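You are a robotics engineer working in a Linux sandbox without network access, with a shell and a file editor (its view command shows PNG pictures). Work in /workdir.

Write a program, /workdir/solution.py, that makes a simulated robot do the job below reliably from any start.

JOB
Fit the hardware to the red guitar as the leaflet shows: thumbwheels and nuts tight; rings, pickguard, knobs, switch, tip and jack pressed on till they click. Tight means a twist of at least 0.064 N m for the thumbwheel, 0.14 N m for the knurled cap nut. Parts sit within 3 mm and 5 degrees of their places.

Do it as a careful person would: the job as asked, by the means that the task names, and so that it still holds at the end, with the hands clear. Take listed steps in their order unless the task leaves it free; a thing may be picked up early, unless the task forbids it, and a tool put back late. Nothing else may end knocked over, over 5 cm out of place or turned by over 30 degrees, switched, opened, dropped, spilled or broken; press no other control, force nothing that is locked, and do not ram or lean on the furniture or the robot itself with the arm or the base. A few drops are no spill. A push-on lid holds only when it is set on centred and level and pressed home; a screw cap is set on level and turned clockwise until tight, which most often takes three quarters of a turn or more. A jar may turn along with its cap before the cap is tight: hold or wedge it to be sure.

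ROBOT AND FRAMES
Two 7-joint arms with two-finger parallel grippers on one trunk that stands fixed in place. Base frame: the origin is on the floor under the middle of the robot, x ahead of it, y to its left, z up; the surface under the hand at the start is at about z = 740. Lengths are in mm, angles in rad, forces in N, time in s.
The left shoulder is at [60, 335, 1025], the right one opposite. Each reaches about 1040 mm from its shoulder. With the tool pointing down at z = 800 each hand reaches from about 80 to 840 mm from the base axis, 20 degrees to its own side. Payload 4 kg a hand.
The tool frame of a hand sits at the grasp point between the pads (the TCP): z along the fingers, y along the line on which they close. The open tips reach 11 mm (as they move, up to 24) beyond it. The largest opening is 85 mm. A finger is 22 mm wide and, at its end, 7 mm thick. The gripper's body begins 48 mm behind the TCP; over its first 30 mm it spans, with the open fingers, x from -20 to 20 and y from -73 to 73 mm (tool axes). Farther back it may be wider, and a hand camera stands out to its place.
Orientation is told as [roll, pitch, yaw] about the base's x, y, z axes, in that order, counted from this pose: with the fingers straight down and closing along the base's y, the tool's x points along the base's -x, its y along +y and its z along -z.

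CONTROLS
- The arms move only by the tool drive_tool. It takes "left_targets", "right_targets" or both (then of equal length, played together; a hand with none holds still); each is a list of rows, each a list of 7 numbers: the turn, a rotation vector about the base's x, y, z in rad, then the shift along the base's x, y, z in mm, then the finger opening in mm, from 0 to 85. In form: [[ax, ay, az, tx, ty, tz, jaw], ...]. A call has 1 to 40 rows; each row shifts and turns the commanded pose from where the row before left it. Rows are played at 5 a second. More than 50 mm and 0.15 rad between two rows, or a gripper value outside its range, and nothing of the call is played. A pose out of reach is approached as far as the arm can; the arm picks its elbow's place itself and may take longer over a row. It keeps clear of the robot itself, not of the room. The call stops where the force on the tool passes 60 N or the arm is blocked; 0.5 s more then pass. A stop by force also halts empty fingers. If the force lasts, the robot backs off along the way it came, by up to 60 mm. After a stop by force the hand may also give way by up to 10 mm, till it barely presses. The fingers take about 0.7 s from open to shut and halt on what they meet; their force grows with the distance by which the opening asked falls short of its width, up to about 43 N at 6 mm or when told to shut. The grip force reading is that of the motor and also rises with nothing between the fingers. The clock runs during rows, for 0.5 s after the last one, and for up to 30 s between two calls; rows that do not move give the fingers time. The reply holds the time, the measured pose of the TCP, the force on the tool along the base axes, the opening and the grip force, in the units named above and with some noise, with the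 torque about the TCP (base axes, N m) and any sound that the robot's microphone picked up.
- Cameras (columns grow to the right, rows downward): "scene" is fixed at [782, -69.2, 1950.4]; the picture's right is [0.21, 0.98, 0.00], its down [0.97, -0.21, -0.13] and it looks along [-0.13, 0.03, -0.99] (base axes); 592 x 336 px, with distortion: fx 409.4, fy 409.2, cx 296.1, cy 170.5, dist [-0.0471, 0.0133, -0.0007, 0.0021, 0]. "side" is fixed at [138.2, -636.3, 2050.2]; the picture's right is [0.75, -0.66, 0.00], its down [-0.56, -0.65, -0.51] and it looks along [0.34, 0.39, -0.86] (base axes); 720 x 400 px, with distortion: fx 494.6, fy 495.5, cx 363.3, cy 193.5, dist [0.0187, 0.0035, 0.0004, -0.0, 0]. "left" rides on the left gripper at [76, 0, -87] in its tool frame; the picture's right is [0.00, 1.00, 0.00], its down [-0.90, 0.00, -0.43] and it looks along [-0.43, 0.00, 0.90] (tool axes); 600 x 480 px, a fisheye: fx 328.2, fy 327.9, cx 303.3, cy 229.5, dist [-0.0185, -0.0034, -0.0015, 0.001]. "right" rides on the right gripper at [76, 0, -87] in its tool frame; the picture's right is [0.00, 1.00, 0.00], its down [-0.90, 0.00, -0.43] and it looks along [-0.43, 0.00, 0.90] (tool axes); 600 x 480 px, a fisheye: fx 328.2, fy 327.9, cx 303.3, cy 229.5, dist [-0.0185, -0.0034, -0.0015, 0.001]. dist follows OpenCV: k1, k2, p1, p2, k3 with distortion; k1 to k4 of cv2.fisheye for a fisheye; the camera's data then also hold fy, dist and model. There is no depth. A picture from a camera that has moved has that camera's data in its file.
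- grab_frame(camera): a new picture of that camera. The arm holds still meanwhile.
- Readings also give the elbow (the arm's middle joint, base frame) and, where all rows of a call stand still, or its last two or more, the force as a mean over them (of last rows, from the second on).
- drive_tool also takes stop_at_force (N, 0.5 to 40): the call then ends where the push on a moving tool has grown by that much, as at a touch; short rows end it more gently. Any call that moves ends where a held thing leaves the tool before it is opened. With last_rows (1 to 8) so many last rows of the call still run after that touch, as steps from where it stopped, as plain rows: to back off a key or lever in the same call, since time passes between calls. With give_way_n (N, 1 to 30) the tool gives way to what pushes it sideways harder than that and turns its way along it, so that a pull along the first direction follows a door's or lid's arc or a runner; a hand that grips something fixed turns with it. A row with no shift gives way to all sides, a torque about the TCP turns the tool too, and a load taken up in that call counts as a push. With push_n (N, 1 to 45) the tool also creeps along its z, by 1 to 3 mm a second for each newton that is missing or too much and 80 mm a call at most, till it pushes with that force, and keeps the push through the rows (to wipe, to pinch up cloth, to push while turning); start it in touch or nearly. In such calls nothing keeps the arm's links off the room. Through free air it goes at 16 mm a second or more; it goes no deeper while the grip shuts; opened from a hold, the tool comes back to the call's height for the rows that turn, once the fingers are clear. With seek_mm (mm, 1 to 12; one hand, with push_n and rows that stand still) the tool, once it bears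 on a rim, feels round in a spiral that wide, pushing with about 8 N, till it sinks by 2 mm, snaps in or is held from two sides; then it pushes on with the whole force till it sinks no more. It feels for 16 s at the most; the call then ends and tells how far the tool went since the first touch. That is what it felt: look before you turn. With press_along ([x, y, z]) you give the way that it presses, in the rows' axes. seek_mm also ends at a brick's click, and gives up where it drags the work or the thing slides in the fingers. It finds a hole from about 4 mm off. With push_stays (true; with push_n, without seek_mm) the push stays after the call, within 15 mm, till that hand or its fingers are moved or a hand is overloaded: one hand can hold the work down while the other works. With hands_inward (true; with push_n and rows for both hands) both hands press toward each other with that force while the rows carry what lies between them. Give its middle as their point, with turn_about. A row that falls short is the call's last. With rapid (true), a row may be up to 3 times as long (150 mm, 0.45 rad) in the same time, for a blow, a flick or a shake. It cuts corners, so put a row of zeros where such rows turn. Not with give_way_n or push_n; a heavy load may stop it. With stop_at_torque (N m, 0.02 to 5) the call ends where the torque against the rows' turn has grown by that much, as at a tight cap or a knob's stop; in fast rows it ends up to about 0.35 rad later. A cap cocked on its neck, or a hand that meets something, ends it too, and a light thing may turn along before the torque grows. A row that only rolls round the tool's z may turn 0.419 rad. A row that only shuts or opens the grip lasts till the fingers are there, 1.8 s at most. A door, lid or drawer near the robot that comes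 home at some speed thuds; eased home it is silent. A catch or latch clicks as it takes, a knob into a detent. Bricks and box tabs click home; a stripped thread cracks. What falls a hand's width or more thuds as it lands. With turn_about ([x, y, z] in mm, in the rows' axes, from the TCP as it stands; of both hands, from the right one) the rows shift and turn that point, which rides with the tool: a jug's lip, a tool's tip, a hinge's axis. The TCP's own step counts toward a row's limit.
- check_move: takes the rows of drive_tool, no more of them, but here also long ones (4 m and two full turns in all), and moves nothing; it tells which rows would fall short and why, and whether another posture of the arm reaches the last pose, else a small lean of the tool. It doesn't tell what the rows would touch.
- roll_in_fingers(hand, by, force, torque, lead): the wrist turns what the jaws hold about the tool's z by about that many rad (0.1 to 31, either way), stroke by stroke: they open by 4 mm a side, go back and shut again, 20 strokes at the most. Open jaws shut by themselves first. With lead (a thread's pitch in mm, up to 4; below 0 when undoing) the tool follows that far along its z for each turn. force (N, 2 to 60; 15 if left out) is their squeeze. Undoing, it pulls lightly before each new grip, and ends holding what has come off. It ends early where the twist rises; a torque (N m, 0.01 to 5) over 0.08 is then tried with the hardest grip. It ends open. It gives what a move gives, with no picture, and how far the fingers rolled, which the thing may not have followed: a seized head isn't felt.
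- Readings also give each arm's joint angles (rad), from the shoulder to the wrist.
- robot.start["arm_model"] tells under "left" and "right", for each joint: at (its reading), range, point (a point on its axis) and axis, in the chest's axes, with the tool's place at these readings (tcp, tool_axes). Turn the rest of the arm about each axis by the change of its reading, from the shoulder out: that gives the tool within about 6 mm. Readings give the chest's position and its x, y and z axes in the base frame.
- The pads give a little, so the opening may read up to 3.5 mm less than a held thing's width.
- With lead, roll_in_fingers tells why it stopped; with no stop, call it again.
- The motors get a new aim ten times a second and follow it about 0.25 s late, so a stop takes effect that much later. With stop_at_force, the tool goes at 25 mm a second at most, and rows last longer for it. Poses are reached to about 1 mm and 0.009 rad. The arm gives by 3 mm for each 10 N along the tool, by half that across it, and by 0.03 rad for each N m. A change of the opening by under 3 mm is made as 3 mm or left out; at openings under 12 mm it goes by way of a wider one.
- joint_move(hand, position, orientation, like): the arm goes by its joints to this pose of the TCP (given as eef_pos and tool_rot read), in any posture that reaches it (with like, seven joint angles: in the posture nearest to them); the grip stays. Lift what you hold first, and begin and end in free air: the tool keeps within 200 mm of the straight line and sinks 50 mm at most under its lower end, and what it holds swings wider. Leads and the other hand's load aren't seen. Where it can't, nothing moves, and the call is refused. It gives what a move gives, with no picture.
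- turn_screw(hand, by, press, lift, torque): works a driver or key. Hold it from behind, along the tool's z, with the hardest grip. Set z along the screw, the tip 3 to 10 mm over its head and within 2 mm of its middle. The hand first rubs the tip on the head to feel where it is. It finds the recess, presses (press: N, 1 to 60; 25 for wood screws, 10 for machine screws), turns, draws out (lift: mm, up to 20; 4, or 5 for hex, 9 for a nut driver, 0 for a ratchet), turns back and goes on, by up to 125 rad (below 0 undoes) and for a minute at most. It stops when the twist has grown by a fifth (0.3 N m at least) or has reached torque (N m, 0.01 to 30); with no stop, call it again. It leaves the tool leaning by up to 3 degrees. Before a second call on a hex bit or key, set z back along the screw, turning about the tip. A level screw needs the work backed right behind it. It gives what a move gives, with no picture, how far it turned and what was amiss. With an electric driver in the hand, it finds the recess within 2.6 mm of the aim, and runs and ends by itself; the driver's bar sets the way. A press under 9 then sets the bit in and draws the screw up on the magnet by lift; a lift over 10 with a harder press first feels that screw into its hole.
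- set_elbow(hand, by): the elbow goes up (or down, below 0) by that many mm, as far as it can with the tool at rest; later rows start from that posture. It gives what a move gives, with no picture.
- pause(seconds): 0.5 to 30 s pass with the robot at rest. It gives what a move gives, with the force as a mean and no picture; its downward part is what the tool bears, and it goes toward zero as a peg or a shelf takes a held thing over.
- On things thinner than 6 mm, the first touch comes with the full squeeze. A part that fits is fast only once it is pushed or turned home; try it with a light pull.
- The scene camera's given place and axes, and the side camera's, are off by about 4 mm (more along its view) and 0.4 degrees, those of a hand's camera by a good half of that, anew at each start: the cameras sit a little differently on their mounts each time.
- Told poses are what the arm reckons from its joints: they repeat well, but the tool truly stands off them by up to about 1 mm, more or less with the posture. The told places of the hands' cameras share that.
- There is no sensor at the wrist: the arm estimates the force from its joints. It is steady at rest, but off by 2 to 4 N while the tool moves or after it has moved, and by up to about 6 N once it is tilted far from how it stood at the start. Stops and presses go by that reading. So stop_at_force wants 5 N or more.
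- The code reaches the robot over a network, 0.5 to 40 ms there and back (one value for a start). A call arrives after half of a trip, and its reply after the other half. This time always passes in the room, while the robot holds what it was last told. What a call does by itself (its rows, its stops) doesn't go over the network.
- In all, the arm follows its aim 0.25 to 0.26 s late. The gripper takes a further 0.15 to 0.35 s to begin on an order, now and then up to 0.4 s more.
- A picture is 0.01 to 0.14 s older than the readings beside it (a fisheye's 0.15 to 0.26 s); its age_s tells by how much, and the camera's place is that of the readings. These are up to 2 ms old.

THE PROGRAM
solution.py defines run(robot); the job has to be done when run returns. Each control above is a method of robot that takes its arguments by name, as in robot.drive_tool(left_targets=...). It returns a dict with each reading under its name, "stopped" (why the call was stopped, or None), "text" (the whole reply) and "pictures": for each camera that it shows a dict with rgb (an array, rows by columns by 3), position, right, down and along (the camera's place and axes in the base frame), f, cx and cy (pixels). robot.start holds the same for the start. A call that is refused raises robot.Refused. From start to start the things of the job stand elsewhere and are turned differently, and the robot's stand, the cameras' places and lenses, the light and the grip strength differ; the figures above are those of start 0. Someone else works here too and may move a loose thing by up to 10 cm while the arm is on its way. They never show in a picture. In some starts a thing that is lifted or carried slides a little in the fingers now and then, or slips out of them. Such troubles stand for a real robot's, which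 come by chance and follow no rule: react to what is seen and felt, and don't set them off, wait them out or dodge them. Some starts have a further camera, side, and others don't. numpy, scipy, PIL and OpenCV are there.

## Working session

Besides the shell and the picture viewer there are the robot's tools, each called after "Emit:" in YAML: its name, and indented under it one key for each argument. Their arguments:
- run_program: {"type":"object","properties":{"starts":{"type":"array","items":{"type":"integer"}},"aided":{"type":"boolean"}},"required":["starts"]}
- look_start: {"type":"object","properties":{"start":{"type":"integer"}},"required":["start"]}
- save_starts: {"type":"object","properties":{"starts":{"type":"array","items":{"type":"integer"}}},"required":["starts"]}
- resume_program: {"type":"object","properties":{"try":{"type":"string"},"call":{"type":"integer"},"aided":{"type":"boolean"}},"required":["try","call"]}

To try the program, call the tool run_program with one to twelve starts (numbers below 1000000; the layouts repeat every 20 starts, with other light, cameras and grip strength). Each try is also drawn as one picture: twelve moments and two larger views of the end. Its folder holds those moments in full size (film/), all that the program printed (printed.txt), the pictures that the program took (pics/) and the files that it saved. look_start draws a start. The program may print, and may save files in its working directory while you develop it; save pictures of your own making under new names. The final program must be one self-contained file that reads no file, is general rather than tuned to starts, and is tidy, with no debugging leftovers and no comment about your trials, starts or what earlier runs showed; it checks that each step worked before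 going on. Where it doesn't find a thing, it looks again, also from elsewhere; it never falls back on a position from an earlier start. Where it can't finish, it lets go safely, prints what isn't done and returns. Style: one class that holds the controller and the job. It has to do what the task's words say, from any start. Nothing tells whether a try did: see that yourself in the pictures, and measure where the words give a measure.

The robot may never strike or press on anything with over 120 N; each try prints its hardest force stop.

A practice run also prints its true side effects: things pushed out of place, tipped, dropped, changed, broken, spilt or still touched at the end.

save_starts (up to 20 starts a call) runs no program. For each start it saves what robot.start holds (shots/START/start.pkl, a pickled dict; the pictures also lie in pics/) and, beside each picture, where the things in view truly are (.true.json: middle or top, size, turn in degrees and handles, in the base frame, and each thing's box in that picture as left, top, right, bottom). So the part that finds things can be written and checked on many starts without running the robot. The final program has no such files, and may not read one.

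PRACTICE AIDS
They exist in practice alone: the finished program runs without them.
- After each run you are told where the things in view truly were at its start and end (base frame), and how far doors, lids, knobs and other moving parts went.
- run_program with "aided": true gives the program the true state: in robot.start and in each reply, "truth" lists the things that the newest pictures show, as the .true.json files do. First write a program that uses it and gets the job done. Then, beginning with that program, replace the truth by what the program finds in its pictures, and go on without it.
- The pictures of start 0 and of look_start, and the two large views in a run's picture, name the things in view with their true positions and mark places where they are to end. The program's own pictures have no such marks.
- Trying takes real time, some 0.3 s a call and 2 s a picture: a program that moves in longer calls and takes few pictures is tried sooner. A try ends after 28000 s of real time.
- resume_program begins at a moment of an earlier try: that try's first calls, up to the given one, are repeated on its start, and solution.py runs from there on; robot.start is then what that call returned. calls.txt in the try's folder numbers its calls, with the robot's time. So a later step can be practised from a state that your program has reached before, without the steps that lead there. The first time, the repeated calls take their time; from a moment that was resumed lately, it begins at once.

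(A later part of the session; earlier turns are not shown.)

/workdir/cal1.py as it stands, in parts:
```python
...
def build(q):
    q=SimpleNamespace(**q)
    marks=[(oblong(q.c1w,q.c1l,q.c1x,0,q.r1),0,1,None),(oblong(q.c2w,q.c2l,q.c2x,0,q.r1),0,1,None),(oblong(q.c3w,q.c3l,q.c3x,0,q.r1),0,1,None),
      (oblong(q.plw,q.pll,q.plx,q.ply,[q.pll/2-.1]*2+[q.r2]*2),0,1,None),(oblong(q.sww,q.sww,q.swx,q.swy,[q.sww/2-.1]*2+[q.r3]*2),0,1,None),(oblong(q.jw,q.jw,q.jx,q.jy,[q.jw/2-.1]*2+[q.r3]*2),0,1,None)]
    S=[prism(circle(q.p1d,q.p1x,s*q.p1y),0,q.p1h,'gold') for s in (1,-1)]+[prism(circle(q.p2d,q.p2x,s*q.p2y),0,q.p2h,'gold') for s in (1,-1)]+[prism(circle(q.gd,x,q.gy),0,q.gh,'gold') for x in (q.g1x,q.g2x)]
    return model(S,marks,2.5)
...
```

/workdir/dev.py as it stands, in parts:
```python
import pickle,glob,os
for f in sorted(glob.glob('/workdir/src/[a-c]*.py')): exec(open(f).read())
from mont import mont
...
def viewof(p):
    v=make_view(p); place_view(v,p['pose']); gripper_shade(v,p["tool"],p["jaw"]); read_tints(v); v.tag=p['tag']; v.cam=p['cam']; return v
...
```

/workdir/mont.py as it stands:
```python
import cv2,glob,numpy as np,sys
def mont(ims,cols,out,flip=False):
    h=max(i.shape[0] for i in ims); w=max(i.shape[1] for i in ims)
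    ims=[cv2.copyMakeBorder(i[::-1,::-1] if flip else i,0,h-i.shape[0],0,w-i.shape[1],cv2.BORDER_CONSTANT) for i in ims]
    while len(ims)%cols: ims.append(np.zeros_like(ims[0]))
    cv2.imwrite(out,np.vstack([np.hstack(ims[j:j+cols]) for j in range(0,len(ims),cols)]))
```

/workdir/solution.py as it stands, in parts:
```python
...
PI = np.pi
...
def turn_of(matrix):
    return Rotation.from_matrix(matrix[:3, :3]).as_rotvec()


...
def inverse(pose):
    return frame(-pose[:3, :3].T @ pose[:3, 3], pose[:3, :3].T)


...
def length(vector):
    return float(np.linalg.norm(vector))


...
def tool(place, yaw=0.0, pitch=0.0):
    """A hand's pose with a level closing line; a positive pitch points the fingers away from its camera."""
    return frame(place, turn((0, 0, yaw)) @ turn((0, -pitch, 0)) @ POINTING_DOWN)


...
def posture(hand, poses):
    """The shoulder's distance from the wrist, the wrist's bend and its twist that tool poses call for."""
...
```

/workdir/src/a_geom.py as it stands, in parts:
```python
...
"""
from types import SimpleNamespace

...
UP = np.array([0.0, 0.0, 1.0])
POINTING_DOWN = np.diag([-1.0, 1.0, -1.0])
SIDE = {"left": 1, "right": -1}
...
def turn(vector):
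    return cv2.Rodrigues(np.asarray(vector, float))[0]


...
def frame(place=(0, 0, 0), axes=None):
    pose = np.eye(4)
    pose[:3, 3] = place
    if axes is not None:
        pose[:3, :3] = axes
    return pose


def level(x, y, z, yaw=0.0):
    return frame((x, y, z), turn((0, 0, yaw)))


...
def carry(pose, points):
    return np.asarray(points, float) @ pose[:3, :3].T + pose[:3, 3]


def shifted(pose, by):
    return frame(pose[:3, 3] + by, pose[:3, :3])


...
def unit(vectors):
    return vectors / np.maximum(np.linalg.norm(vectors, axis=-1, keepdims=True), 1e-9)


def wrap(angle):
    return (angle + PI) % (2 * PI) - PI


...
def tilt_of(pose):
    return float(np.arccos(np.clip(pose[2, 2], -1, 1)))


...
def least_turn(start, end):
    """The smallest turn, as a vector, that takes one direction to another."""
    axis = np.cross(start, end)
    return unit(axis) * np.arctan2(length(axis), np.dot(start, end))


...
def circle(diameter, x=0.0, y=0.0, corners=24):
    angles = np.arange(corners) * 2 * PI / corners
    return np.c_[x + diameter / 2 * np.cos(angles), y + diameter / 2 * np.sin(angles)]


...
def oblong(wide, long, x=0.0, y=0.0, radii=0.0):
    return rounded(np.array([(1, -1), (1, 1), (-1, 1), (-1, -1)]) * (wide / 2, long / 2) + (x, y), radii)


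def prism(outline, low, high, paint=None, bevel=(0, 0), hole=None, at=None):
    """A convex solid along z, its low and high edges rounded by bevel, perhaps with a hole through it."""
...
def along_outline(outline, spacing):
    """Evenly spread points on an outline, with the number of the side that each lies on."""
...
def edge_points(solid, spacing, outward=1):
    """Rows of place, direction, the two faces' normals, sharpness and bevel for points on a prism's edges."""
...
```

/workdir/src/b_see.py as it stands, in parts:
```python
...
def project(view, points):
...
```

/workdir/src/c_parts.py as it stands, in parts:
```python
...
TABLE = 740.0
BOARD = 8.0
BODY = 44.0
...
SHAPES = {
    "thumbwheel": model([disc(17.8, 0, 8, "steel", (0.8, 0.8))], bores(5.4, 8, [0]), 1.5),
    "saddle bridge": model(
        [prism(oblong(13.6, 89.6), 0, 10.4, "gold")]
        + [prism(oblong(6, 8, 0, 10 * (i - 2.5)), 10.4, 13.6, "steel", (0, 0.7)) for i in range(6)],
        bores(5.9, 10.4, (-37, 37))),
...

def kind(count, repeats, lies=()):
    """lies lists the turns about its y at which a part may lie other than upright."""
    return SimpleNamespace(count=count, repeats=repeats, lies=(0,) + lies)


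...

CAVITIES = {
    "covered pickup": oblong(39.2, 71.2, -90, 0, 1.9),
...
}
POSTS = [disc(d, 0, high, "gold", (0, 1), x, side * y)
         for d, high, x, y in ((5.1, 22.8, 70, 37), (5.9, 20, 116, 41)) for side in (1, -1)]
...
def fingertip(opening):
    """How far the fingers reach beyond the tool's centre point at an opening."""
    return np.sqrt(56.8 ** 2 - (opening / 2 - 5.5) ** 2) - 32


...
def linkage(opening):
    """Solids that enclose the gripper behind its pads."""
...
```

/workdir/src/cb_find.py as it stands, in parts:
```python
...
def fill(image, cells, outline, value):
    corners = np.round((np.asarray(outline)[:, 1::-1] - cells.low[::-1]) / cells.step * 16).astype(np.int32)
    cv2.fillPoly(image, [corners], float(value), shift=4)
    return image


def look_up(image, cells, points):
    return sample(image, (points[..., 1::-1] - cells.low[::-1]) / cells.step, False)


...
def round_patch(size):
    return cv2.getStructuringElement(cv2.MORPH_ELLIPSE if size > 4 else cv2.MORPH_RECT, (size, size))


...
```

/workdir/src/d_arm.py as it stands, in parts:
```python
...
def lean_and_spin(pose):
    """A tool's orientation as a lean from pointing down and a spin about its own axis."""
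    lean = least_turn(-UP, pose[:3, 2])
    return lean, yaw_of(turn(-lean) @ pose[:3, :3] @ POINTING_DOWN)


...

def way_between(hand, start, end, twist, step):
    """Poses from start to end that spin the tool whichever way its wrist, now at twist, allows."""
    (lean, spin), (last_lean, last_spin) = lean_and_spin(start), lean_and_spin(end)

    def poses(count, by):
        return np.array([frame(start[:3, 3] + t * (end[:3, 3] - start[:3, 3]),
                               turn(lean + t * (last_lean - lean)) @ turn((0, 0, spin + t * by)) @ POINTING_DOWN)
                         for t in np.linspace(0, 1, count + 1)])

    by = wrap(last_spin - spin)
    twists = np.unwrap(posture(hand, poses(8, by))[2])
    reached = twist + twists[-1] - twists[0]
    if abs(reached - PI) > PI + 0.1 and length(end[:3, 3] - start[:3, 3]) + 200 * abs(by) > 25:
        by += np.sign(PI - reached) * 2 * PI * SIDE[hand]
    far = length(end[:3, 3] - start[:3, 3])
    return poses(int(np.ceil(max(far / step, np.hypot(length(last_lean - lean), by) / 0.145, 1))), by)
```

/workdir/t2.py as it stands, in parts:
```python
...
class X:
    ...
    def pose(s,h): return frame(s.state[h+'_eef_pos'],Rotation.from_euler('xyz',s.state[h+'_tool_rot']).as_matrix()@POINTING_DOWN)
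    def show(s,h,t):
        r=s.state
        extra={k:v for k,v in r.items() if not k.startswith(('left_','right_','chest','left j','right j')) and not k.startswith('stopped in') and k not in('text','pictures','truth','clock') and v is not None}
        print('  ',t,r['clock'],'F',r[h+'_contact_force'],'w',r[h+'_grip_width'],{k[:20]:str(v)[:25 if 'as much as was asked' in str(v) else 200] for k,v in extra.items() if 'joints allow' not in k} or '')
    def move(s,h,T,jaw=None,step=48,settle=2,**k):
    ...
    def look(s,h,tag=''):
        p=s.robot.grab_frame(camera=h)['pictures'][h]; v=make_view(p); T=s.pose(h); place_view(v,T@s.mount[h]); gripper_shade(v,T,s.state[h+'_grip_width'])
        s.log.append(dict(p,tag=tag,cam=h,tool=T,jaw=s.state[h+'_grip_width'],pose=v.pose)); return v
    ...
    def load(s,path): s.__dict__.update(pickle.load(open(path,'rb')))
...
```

View /workdir/v/a.png

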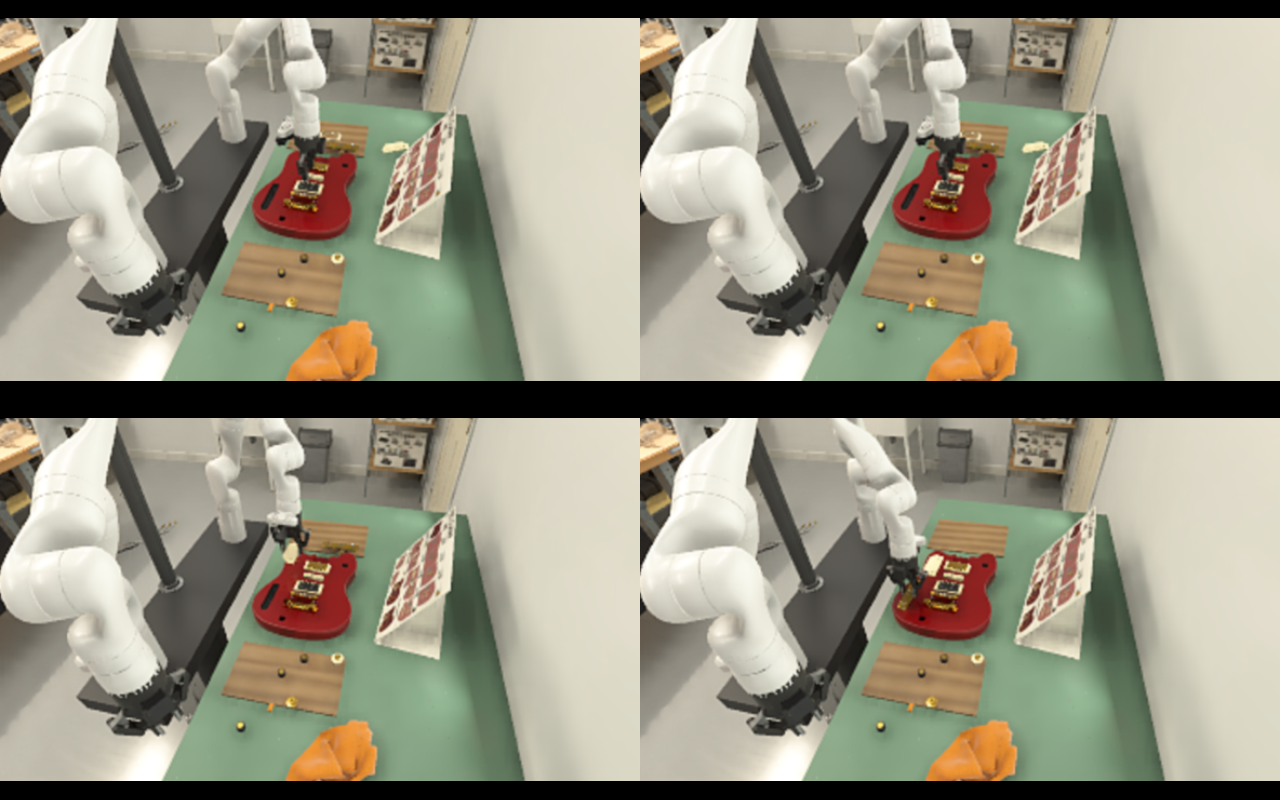

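```bash
cd /workdir && cat > t3.py <<'EOF'
def job(s,park,r):
    s.move('left',tool([400,420,1000],0.0))
    s.move('right',tool([400,-120,1000],0))
    s.move('left',tool([380,170,1020],-PI/2+2*PI,0.9),settle=3); s.show('left','a'); s.look('left','a'); s.log[-1]['other']=s.pose('right')
    s.move('right',tool([400,-120,1000],-PI/2),settle=3); s.look('left','b'); s.log[-1]['other']=s.pose('right')
    s.move('right',tool([400,-120,1000],-PI),settle=3); s.look('left','b'); s.log[-1]['other']=s.pose('right')
    s.move('left',tool([400,420,1000],PI)); s.move('left',park['left'])
    for x,y,yaw,p in ((450,-400,-PI,-1.0),(450,-400,-PI,.5),(450,-400,-PI/2,-1.0),(450,-400,-PI/2,.5),(450,-400,0,.5),(450,-400,0,-.5),(650,-400,0,-.5),(650,-400,-PI,-1.0),(650,-400,-1.5*PI,-1.0),(650,-400,-1.5*PI,.5)):
        T=tool([x,y,860],yaw,p); q=posture('right',T)
        if q[0]>722 or q[1]>2.0: print('skip',x,yaw,p,np.round(q,2)); continue
        s.move('right',T,settle=3); j=s.state['right_joint angles']; E=s.pose('right')
        print(x,round(yaw,2),p,np.round(q,2),j[5],round(PI-j[6],2),(E[:3,3]-T[:3,3]).round(1),round(length(turn_of(E@inverse(T))),3),s.state['right_contact_force'],s.state['right_elbow'],s.state['stopped'])
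EOF
cat src/a*.py src/b*.py src/c_*.py src/d*.py t2.py t3.py > solution.py
```

```text
(no output)
```

Emit:
run_program:
  starts: [20]
  aided: true

```text
start 20: the program crashed; ended at 35 s after 13 calls; force stops 0; side effects: none; picture: runs/020_start20/film.png
truly, at the start (base frame, mm): painted guitar middle [676.0, -52.0, 773.0], turned -89.0 degrees; covered pickup middle [501.0, 391.0, 763.0], turned 115.0 degrees; twin-coil pickup middle [653.0, 370.0, 763.0], turned -128.0 degrees; slim pickup middle [534.0, 260.0, 763.0], turned -54.0 degrees; control plate middle [711.0, 218.0, 764.0], turned 0.0 degrees; saddle bridge middle [556.0, -325.0, 755.0], turned -90.0 degrees; tailpiece bar middle [875.0, -352.0, 748.0], turned -148.0 degrees; pickup ring middle [693.0, 498.0, 744.0], turned -87.0 degrees; pickup ring middle [654.0, 292.0, 752.0], turned -90.0 degrees; control knob middle [639.0, -385.0, 756.0], turned -90.0 degrees; control knob middle [743.0, -406.0, 756.0], turned -174.0 degrees; control knob middle [522.0, -551.0, 748.0], turned 158.0 degrees; pickguard middle [813.0, 311.0, 752.0], turned -166.0 degrees; thumbwheel middle [558.0, -366.0, 752.0], turned 158.0 degrees; knurled cap nut middle [803.0, -448.0, 755.0], turned -134.0 degrees; thumbwheel middle [580.0, -430.0, 752.0], turned -153.0 degrees
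truly, at the end (base frame, mm): painted guitar middle [676.0, -52.0, 773.0], turned -89.0 degrees; covered pickup middle [501.0, 391.0, 763.0], turned 115.0 degrees; twin-coil pickup middle [653.0, 370.0, 763.0], turned -128.0 degrees; slim pickup middle [534.0, 260.0, 763.0], turned -54.0 degrees; control plate middle [711.0, 218.0, 764.0], turned 0.0 degrees; saddle bridge middle [556.0, -325.0, 755.0], turned -90.0 degrees; tailpiece bar middle [875.0, -352.0, 748.0], turned -148.0 degrees; pickup ring middle [693.0, 498.0, 744.0], turned -87.0 degrees; pickup ring middle [654.0, 292.0, 752.0], turned -90.0 degrees; control knob middle [639.0, -385.0, 756.0], turned -90.0 degrees; control knob middle [743.0, -406.0, 756.0], turned -174.0 degrees; control knob middle [522.0, -551.0, 748.0], turned 158.0 degrees; pickguard middle [813.0, 311.0, 752.0], turned -166.0 degrees; thumbwheel middle [558.0, -366.0, 752.0], turned 158.0 degrees; knurled cap nut middle [803.0, -448.0, 755.0], turned -134.0 degrees; thumbwheel middle [580.0, -430.0, 752.0], turned -153.0 degrees
   a 11.2 F [-2.1, 0.6, -0.5] w 85.2 
450 -3.14 -1.0 [144.97   1.52   5.54] 0.831 5.07 [-16.8  99.8  51.2] 0.363 [0.9, 0.5, 1.5] [192.0, -520.1, 1376.0] None
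450 -3.14 0.5 [552.67   1.51   3.45] 1.691 3.69 [-0.3  0.4 -0.3] 0.008 [-0.5, -1.5, 1.2] [347.0, -569.2, 1219.1] None
Traceback (most recent call last):
  File "solution.py", line 651, in run
    job(s,park,r)
    ~~~^^^^^^^^^^
  File "solution.py", line 663, in job
    s.move('right',T,settle=3); j=s.state['right_joint angles']; E=s.pose('right')
    ~~~~~~^^^^^^^^^^^^^^^^^^^^
  File "solution.py", line 570, in move
    s.state=s.robot.drive_tool(**{h+'_targets':rows[i:i+40]},**k)
            ~~~~~~~~~~~~~~~~~~^^^^^^^^^^^^^^^^^^^^^^^^^^^^^^^^^^^
Refused: row 5 steps farther than a row can; nothing moved
```

```bash
cd /workdir && cat > o12.py <<'EOF'
from dev import *
L=pickle.load(open('runs/020_start20/log.pkl','rb')); ims=[]
for p in L:
    v=viewof(p); im=cv2.resize(v.image[:,:,::-1],None,fx=2,fy=2).astype(np.uint8); T=p['other']
    for x in range(-100,121,20):
        for z in range(-200,1,20):
            P=[x,0,z] if abs((inverse(T)@v.pose)[1,3])>100 else [76 if (inverse(T)@v.pose)[0,3]>0 else 0,x,z]
            u=project(v,carry(T,[P]))[0]*2; cv2.circle(im,tuple(u.astype(int)),3 if x==0 or z%100==0 else 2,(0,0,255) if x==0 or z%100==0 else (0,255,0),-1)
    ims.append(im[:600,250:950]); print((inverse(T)@v.pose)[:3,3])
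mont(ims,3,'v/a.png',True)
EOF
python o12.py
```

```text
[ 20.86085679 402.6784736  -15.57172264]
[402.35422807 -19.03273008 -15.47172264]
[ -18.97513633 -402.61882718  -16.00121299]
```

View /workdir/v/a.png

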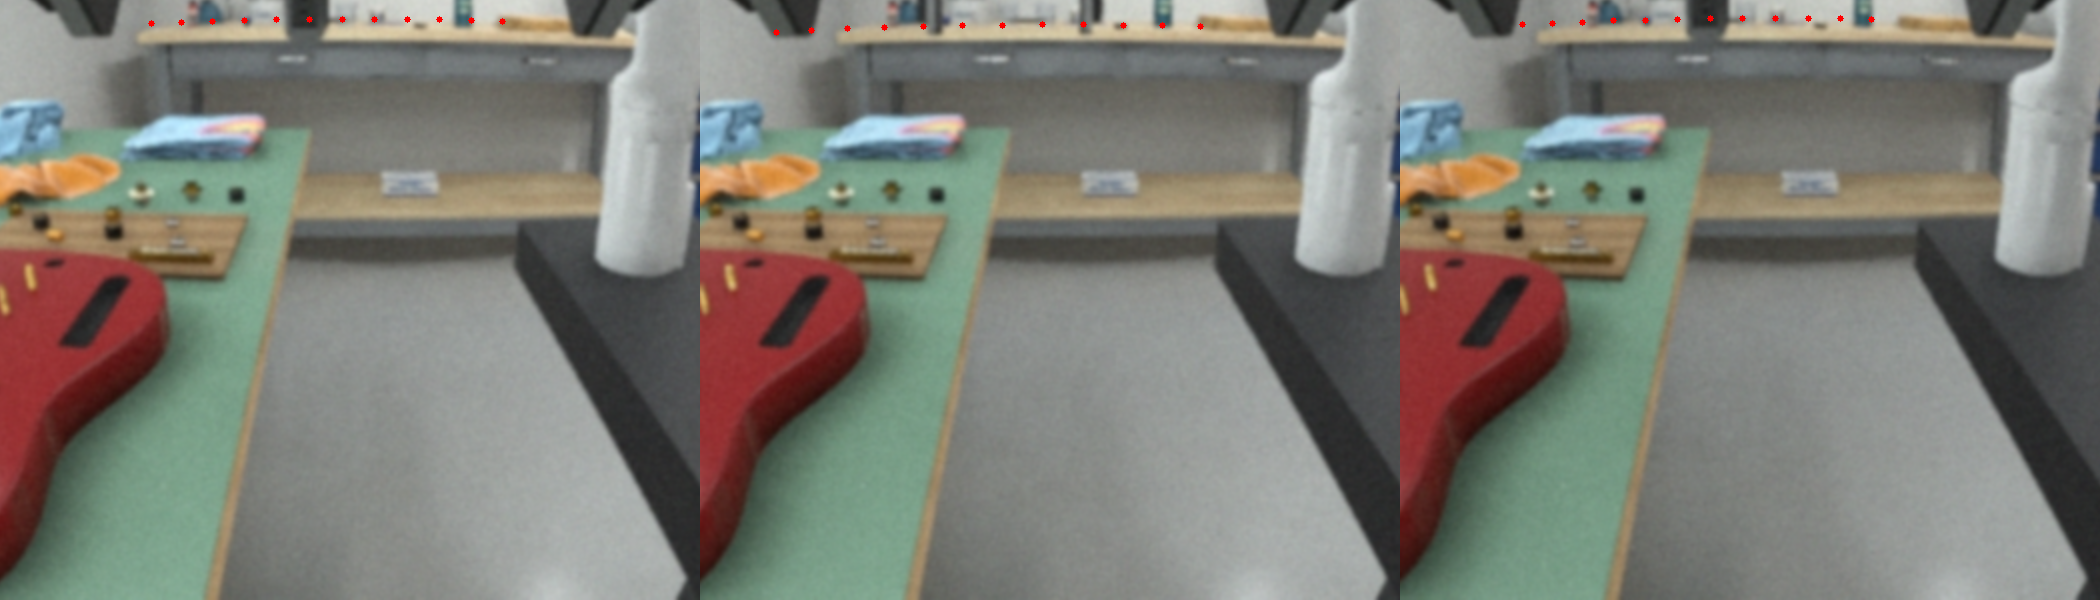

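```bash
cd /workdir && sed -i 's/im\[:600,250:950\]/im[540:960,330:880]/; s/mont(ims,3/mont([cv2.resize(i,None,fx=1.2,fy=1.2) for i in ims],3/' o12.py && python o12.py
```

```text
[ 20.86085679 402.6784736  -15.57172264]
[402.35422807 -19.03273008 -15.47172264]
[ -18.97513633 -402.61882718  -16.00121299]
```

View /workdir/v/a.png

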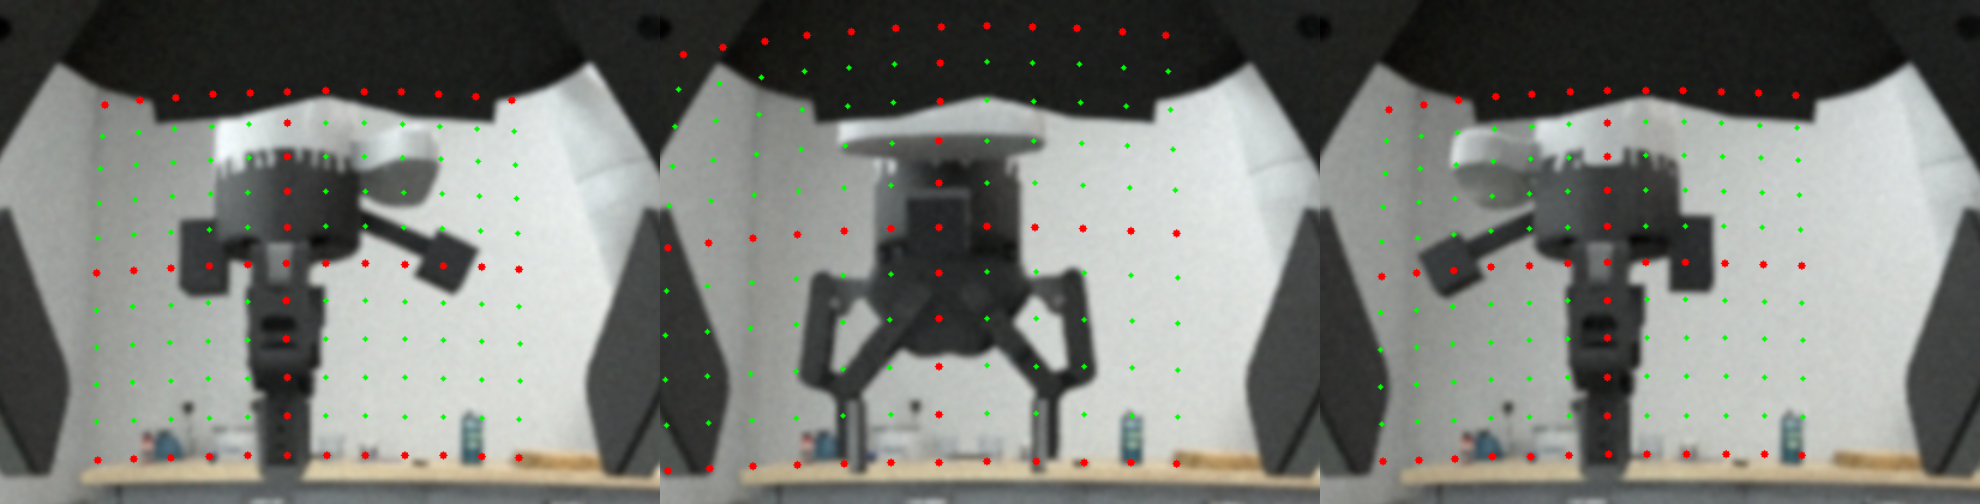

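```bash
cd /workdir
python - <<'EOF'
s=open('src/c_parts.py').read()
a=s.index('def kind('); b=s.index('CAVITIES = ')
s=s[:a]+'''def grip(width, across, low, high, middle=0.0, above=-np.inf):
    """Faces to hold a part by: across its x (0) or y (1) or round (None), with the pads no lower than above."""
    patch = np.array([(0.0, middle, z) for z in np.linspace(low, high, 9)])
    if across is not None:
        patch = np.vstack([patch + along * np.eye(3)[1 - across] for along in (-7, 0, 7)])
    return SimpleNamespace(width=width, across=across, patch=patch, middle=patch.mean(0), above=above)


def kind(count, repeats, lies, tips, *grips):
    """repeats is the turn after which a part looks the same, lies the tilts at which it may have fallen over.

    It is fitted with the first of its grips, the fingertips as high above its underside as tips says."""
    return SimpleNamespace(count=count, repeats=repeats, lies=(0,) + lies, tips=tips, grips=grips)


ANY_WAY = (PI / 2, PI)
BY_ENDS = grip(69.5, 1, 2, 28)
KINDS = {
    "thumbwheel": kind(2, 0, (PI / 2,), 1.7, grip(17.8, None, 0.5, 7.5)),
    "saddle bridge": kind(1, PI, ANY_WAY, 2.5, grip(13.6, 0, 0, 10.4)),
    "tailpiece bar": kind(1, PI, ANY_WAY, 2.5, grip(18.8, 0, 0, 12)),
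    "cap nut": kind(2, 0, ANY_WAY, 6.5, grip(20.8, None, 0.5, 13)),
    "twin-coil pickup": kind(1, PI, ANY_WAY, 20.5, grip(37.6, 0, 10, 29), BY_ENDS),
    "slim pickup": kind(1, PI, ANY_WAY, 20.5, grip(17.6, 0, 10, 29), BY_ENDS),
    "covered pickup": kind(1, PI, ANY_WAY, 20.5, grip(37.6, 0, 10, 29), BY_ENDS),
    "pickup ring": kind(2, PI, (PI,), 1.7, grip(47, 0, 0, 7.5)),
    "pickguard": kind(1, 2 * PI, (PI,), 5, grip(49.6, 1, 9, 11.5, -7.8)),
    "control plate": kind(1, 2 * PI, (), 12, grip(31.6, 1, 14, 17), grip(6, None, 21, 32, above=21)),
    "control knob": kind(3, 0, ANY_WAY, 5, grip(21.6, None, 0.5, 15.5)),
    "jack": kind(1, 0, (1.23, 2.19, PI), 19.7, grip(16.8, None, 19, 27.4, above=19.3), grip(29.8, None, 16, 18.3)),
    "switch": kind(1, 0, (1.17, 2.21), 20.4, grip(15.6, None, 20, 28, above=20), grip(33.9, None, 16, 19)),
    "switch tip": kind(1, 0, ANY_WAY, 6, grip(12.6, None, 3, 17)),
}

'''+s[b:]
s=s.replace('''POSTS = [''','''NECK_POCKET = oblong(64, 62, -147, 0)
POSTS = [''')
open('src/c_parts.py','w').write(s)

s=open('src/d_arm.py').read()
s=s[:s.index('def way_between')]+'''def strain(hand, poses, rise=0.0):
    """How awkward tool poses are for an arm, also when they are raised by rise; infinite where it can't take them."""
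    worst = 0.0
    for z in {0.0, rise}:
        far, bend, twist = posture(hand, poses + frame((0, 0, z)) - np.eye(4))
        loads = np.abs([(far - 510) / (212 if z else 208), (bend - 1.12) / 0.8, (twist - PI) / (PI - 0.35)])
        worst = np.maximum(worst, np.where(loads.max(0) < 1, 0.4 * np.sum(loads ** 6, 0), np.inf))
    return worst


def way_between(hand, start, end, twist, step):
    """Poses from start to end that spin the tool whichever way its wrist, now at twist, allows."""
    (lean, spin), (last_lean, last_spin) = lean_and_spin(start), lean_and_spin(end)

    def poses(count, by):
        return np.array([frame(start[:3, 3] + t * (end[:3, 3] - start[:3, 3]),
                               turn(lean + t * (last_lean - lean)) @ turn((0, 0, spin + t * by)) @ POINTING_DOWN)
                         for t in np.linspace(0, 1, count + 1)])

    by, far = wrap(last_spin - spin), length(end[:3, 3] - start[:3, 3])
    twists = np.unwrap(posture(hand, poses(8, by))[2])
    reached = twist + twists[-1] - twists[0]
    if abs(reached - PI) > PI + 0.1 and np.hypot(*(end - start)[:2, 3]) + 200 * abs(by) > 25:
        by += np.sign(PI - reached) * 2 * PI * SIDE[hand]
    way = poses(16, by)
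    turned = 16 * max(length(turn_of(b @ inverse(a))) for a, b in zip(way, way[1:]))
    return poses(int(np.ceil(max(far / step, turned / 0.14, 1))), by)
'''
open('src/d_arm.py','w').write(s)
EOF
cat > src/e_plan.py <<'EOF'


# Planning. A scene holds cells over the table with the heights of all that stands on them.

def scene_of(cells, heights):
    def widened(by):
        return cv2.dilate(np.maximum(heights, TABLE), round_patch(2 * round(by / cells.step) + 1))
    return SimpleNamespace(cells=cells, heights=heights, near=widened(2), wide=widened(6))


def stamp(heights, cells, solids, pose):
    """Raises the heights to the tops of some solids; one that slopes is taken slice by slice."""
    for solid in solids:
        corners = carry(pose, solid.corners)
        for z in np.unique(np.r_[np.arange(corners[:, 2].min(), corners[:, 2].max(), 3), corners[:, 2].max()]):
            upper = corners[corners[:, 2] > z - 3]
            outline = cv2.convexHull(upper[:, :2].astype(np.float32))[:, 0]
            low = np.maximum((outline.min(0) - cells.low) // cells.step, 0).astype(int)
            window = heights[low[0]:low[0] + 100, low[1]:low[1] + 100]
            local = SimpleNamespace(low=cells.low + low * cells.step, step=cells.step)
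            if window.size:
                np.maximum(window, fill(np.full(window.shape, -np.inf, np.float32), local, outline, z), out=window)


@lru_cache
def hand_points(opening, closed):
    """Points on the pads, all along their way from an opening to a narrower one, and on the rest of the hand."""
    rim = np.array([(x, -z) for side in (1, -1) for x, z in (
        (2 * side, 0), (6 * side, 0), (9.5 * side, 1.5), (11 * side, 5), (11 * side, 12), (11 * side, 22))])
    fingers = [(x, side * y, z + fingertip(max(2 * y - 13, closed)))
               for y in np.linspace(closed / 2 + 1, opening / 2 + 6.5, 4) for side in (1, -1) for x, z in rim]
    fingers += [(x, side * (opening / 2 + out), fingertip(opening) - back)
                for x in (-8, 0, 8) for side in (1, -1) for out, back in ((10, 6), (14, 14), (15, 25))]
    body = linkage(opening)[2:]
    body = [s for s in body if s.high > 8] + [
        prism(oblong(44, 84), -100, -64), prism(circle(90, corners=12), -310, -104),
        prism(oblong(26, 40, -43), -125, -84), prism(oblong(34, 30, 82), -118, -84),
        prism(oblong(40, 96, 62), -175, -130)]
    return np.array(fingers), np.vstack([np.vstack([s.corners, edge_points(s, 22)[:, :3]]) for s in body])


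def placed(poses, points):
    return points @ np.swapaxes(poses[..., :3, :3], -1, -2) + poses[..., None, :3, 3]


def room(scene, poses, points, wide=False):
    """How far points that ride with some poses stay above the scene."""
    points = placed(poses, points)
    return (points[..., 2] - look_up(scene.wide if wide else scene.near, scene.cells, points)).min(-1)


def hand_room(scene, poses, opening, closed, wide=False):
    fingers, body = hand_points(round(opening), round(closed))
    return np.minimum(room(scene, poses, fingers, wide), room(scene, poses, body, True) - 5)


def orientations(yaws, pitches, rolls=(0.0,)):
    return np.array([tool((0, 0, 0), yaw, pitch) @ frame(axes=turn((roll, 0, 0)))
                     for yaw in yaws for pitch in pitches for roll in rolls])


def moved_to(poses, places):
    poses = np.broadcast_to(poses, np.broadcast_shapes(poses.shape, (*places.shape[:-1], 4, 4))).copy()
    poses[..., :3, 3] = places
    return poses


def all_round(count):
    return np.arange(count) * 2 * PI / count


def squeezed(hold, pose, hand_pose):
    """A part's pose in the tool frame once the pads have turned it to their faces and brought it to the middle."""
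    held = inverse(hand_pose) @ pose
    if hold.across is None:
        swing = least_turn(held[:3, 2], unit(held[:3, 2] * (1, 0, 1)))
    else:
        swing = least_turn(held[:3, hold.across], np.array([0, np.sign(held[1, hold.across]), 0]))
    middle = carry(held, hold.middle)
    return frame(middle * (1, 0, 1), turn(swing)) @ frame(-middle) @ held


def closing_yaws(hold, pose):
    """The yaws at which a hand closes squarely on a part."""
    if hold.across is None and tilt_of(pose) % (PI - 0.3) < 0.3:
        return all_round(36)
    line = pose[:3, hold.across] if hold.across is not None else np.cross(UP, pose[:3, 2])
    return np.arctan2(line[1], line[0]) + np.array([PI / 2, -PI / 2])


def seatings(hand, name, held, seat, scene):
    """Hand poses that bring a held part to its seat, and what each costs."""
    repeats, width = KINDS[name].repeats, KINDS[name].grips[0].width
    turns = np.arange(0, 2 * PI - 0.01, repeats or PI / 18)
    poses = np.array([seat @ level(0, 0, 0, yaw) @ inverse(held) for yaw in turns])
    raised = poses + frame((0, 0, 3)) - np.eye(4)
    blocked = np.where(hand_room(scene, raised, width + 7, width) < 0, np.inf, 0)
    return poses, strain(hand, poses, 50) + blocked + 0.3 * (hand_room(scene, raised, width + 7, width, True) < 0)


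def plan_fitting(hand, name, pose, seat, scene, pitches):
    """The best grasp with which a hand takes an upright part straight to its seat, or None.

    Without a pose, it only tells whether the hand can reach the seat."""
    hold, plans = KINDS[name].grips[0], []
    for pitch in pitches:
        rise = KINDS[name].tips + 6 * abs(np.sin(pitch)) + 5 * (1 - np.cos(pitch))
        lowest = np.r_[hold.middle[:2], rise]
        for yaw in closing_yaws(hold, np.eye(4))[:1 if hold.across is None else 2]:
            inward = tool(lowest, yaw, pitch) @ frame((0, 0, -fingertip(hold.width)))
            cost = seatings(hand, name, inverse(inward), seat, scene)[1].min() + 4 * abs(pitch)
            if pose is None:
                plans.append(SimpleNamespace(cost=cost))
                continue
            turns = all_round(36) if hold.across is None else [0.0]
            poses = np.array([pose @ level(0, 0, 0, by) @ inward for by in turns])
            for spare in (14, 8):
                opening = min(hold.width + spare, 85)
                costs = cost + strain(hand, poses, 70) + 0.1 * (14 - spare) + tightness(scene, poses, opening, hold.width)
                plans.append(SimpleNamespace(cost=costs.min(), hand=hand, hold=hold, opening=opening,
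                                             grasp=inverse(pose) @ poses[costs.argmin()]))
    return min((plan for plan in plans if np.isfinite(plan.cost)), key=lambda plan: plan.cost, default=None)


def tightness(scene, poses, opening, closed):
    """What it costs that a grasp comes close to other things; infinite if it would touch them."""
    return (np.where(hand_room(scene, poses, opening, closed) < 0.7, np.inf, 0)
            + 0.5 * (hand_room(scene, poses, opening, closed, True) < 0.7))


def grasps(hand, hold, pose, scene, askew):
    """Hand poses that could take a part as it lies, with their openings and costs, the best of each orientation."""
    yaws = closing_yaws(hold, pose)
    if len(yaws) == 2:
        yaws = (yaws[:, None] + ((0, -0.2, 0.2, -0.4, 0.4) if askew else (0,))).ravel()
    else:
        yaws = yaws[::2]
    turned = orientations(yaws, np.radians(np.arange(-60, 51, 7.5)), (0, -0.17, 0.17) if askew else (0,))
    line = turned[:, :3, 1] @ pose[:3, 2 if hold.across is None else hold.across]
    off = np.abs(np.arcsin(line)) if hold.across is None else np.arccos(np.minimum(np.abs(line), 1))
    tip, middle = fingertip(hold.width), carry(pose, hold.middle)
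    bites = np.array([(x, 0, tip - z) for x in (0, -3, 3, -6, 6, -9, 9) for z in np.arange(-3, 12, 1.5)])
    for axes, skew in zip(turned, off):
        poses = moved_to(axes, middle - bites @ axes[:3, :3].T)
        if skew > 0.5 or np.isinf(strain(hand, poses[5], 70)):
            continue
        x, _, z = np.moveaxis(bites[:, None] + (carry(pose, hold.patch) - middle) @ axes[:3, :3], -1, 0)
        corner = np.stack([np.abs(x) - 6, z - tip + 5])
        depth = 5 - np.linalg.norm(np.maximum(corner, 0), axis=0) - np.minimum(corner.max(0), 0)
        cover = np.clip((depth - 0.5) / 2.5, 0, 1).mean(1)
        clear = placed(inverse(pose) @ poses, hand_points(round(hold.width), round(hold.width))[0])[..., 2].min(1)
        keep = (cover > 0.3) & (clear > hold.above)
        if keep.any():
            costs = 2.5 * (1 - cover) + 0.03 * np.abs(bites[:, 0]) + 3 * skew + 0.5 * tilt_of(axes @ frame(
                axes=POINTING_DOWN)) ** 2 + strain(hand, poses[5], 70)
            yield poses[keep], costs[keep], hold.width + 30 * np.tan(skew)


def plan_moves(hand, name, pose, scene, lean, askew):
    """Grasps, the best first, with which a hand can take a part and set it down on a flat top at some tilt."""
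    shape, plans = SHAPES[name], []
    for rank, hold in enumerate(KINDS[name].grips):
        for poses, costs, width in grasps(hand, hold, pose, scene, askew):
            held = np.array([squeezed(hold, pose, p) for p in poses[:1]])[0]
            rest = laid_down(name, held, lean)
            if rest is None:
                continue
            helds = moved_to(held, held[:3, 3] - (poses[:, :3, 3] - poses[0, :3, 3]) @ poses[0, :3, :3])
            puts = rest @ np.linalg.inv(helds)
            fingers, body = hand_points(round(hold.width + 8), round(hold.width))
            drops = np.maximum(1.2 - placed(puts, fingers)[..., 2].min(1), 0)
            if placed(puts[0], body)[:, 2].min() < 8:
                continue
            costs = costs + np.where(drops > 4, np.inf, 0.3 * drops) + 0.4 * rank + 0.5 * tilt_of(
                puts[0] @ frame(axes=POINTING_DOWN)) ** 2
            for spare in (14, 8):
                opening = min(width + spare, 85)
                total = costs + 0.1 * (14 - spare) + tightness(scene, poses, opening, hold.width)
                best = total.argmin()
                if np.isfinite(total[best]):
                    plans.append(SimpleNamespace(
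                        cost=total[best], hand=hand, hold=hold, opening=opening, grasp=inverse(pose) @ poses[best],
                        held=helds[best], rest=shifted(rest, drops[best] * UP)))
    return sorted(plans, key=lambda plan: plan.cost)


def laid_down(name, held, lean):
    """How a held part lies at a tilt on a flat top at the origin with the closing line level, or None."""
    line = held[1, :3]
    if lean and abs(line[2]) > 0.1:
        return None
    choices = [frame(axes=turn(side * lean * line)) for side in (1, -1)]
    rest = min(choices, key=lambda choice: (choice @ inverse(held))[2, 2])
    if KINDS[name].repeats and 0 < lean < PI and abs(line[1]) < 0.9:
        return None
    skin = carry(rest, SHAPES[name].skin)
    return shifted(rest, -np.r_[carry(rest, SHAPES[name].middle)[:2], skin[:, 2].min()])


def spots(hand, name, held, rest, scene, near, helper):
    """Free, flat places, the best first, where a hand can set a part down within easy reach of a helper hand."""
    cells, width = scene.cells, 2 * np.abs(carry(held, SHAPES[name].skin)[:, 1]).max()
    places = np.dstack([cells.places, scene.heights])[5::10, 5::10].reshape(-1, 3)
    places = places[np.isin(places[:, 2], (TABLE, TABLE + BOARD, TABLE + BODY))]
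    away = np.linalg.norm(places[:, :2] - (60, 335 * SIDE[helper]), axis=1)
    places, away = places[(away > 330) & (away < 715)], away[(away > 330) & (away < 715)]
    outline = cv2.convexHull(carry(rest, SHAPES[name].skin)[:, :2].astype(np.float32))[:, 0]
    rim = along_outline(outline, 5)[0]
    turns = np.array([level(0, 0, 0, yaw) for yaw in all_round(24)])
    frames = moved_to(turns, places[:, None]).reshape(-1, 4, 4)
    costs = np.repeat(0.002 * np.linalg.norm(places - near, axis=1) + 0.5 * ((away - 520) / 190) ** 4
                      + 0.5 * (places[:, 2] == TABLE + BODY), len(turns))
    costs += strain(hand, frames @ rest @ inverse(held), 70)
    for margin, cost in ((-6, np.inf), (0, np.inf), (6, np.inf), (12, np.inf), (20, 0.3), (28, 0.2), (38, 0.1)):
        frames, costs = frames[np.isfinite(costs)], costs[np.isfinite(costs)]
        points = placed(frames, np.pad(rim + margin * unit(rim), ((0, 0), (0, 1))))
        costs += np.where((look_up(scene.heights, cells, points) != points[..., 2]).any(1), cost, 0)
    order = np.argsort(costs)[:1500]
    poses, costs = frames[order] @ rest, costs[order]
    costs += tightness(scene, poses @ inverse(held), width + 10, width)
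    return [(costs[i], poses[i]) for i in np.argsort(costs) if np.isfinite(costs[i])]
EOF
sed -i 's/^from types import SimpleNamespace/from functools import lru_cache\nfrom types import SimpleNamespace/' src/a_geom.py
sed -i "s#src/\[a-c\]\*.py#src/[a-e]*.py#; s#exec(open(f).read())#exec(compile(open(f).read(),f,'exec'))#" dev.py; python -c "from dev import *; print([len(x) for x in hand_points(30,16)])"; python o7.py 29 >/dev/null
```

```text
[114, 522]
```

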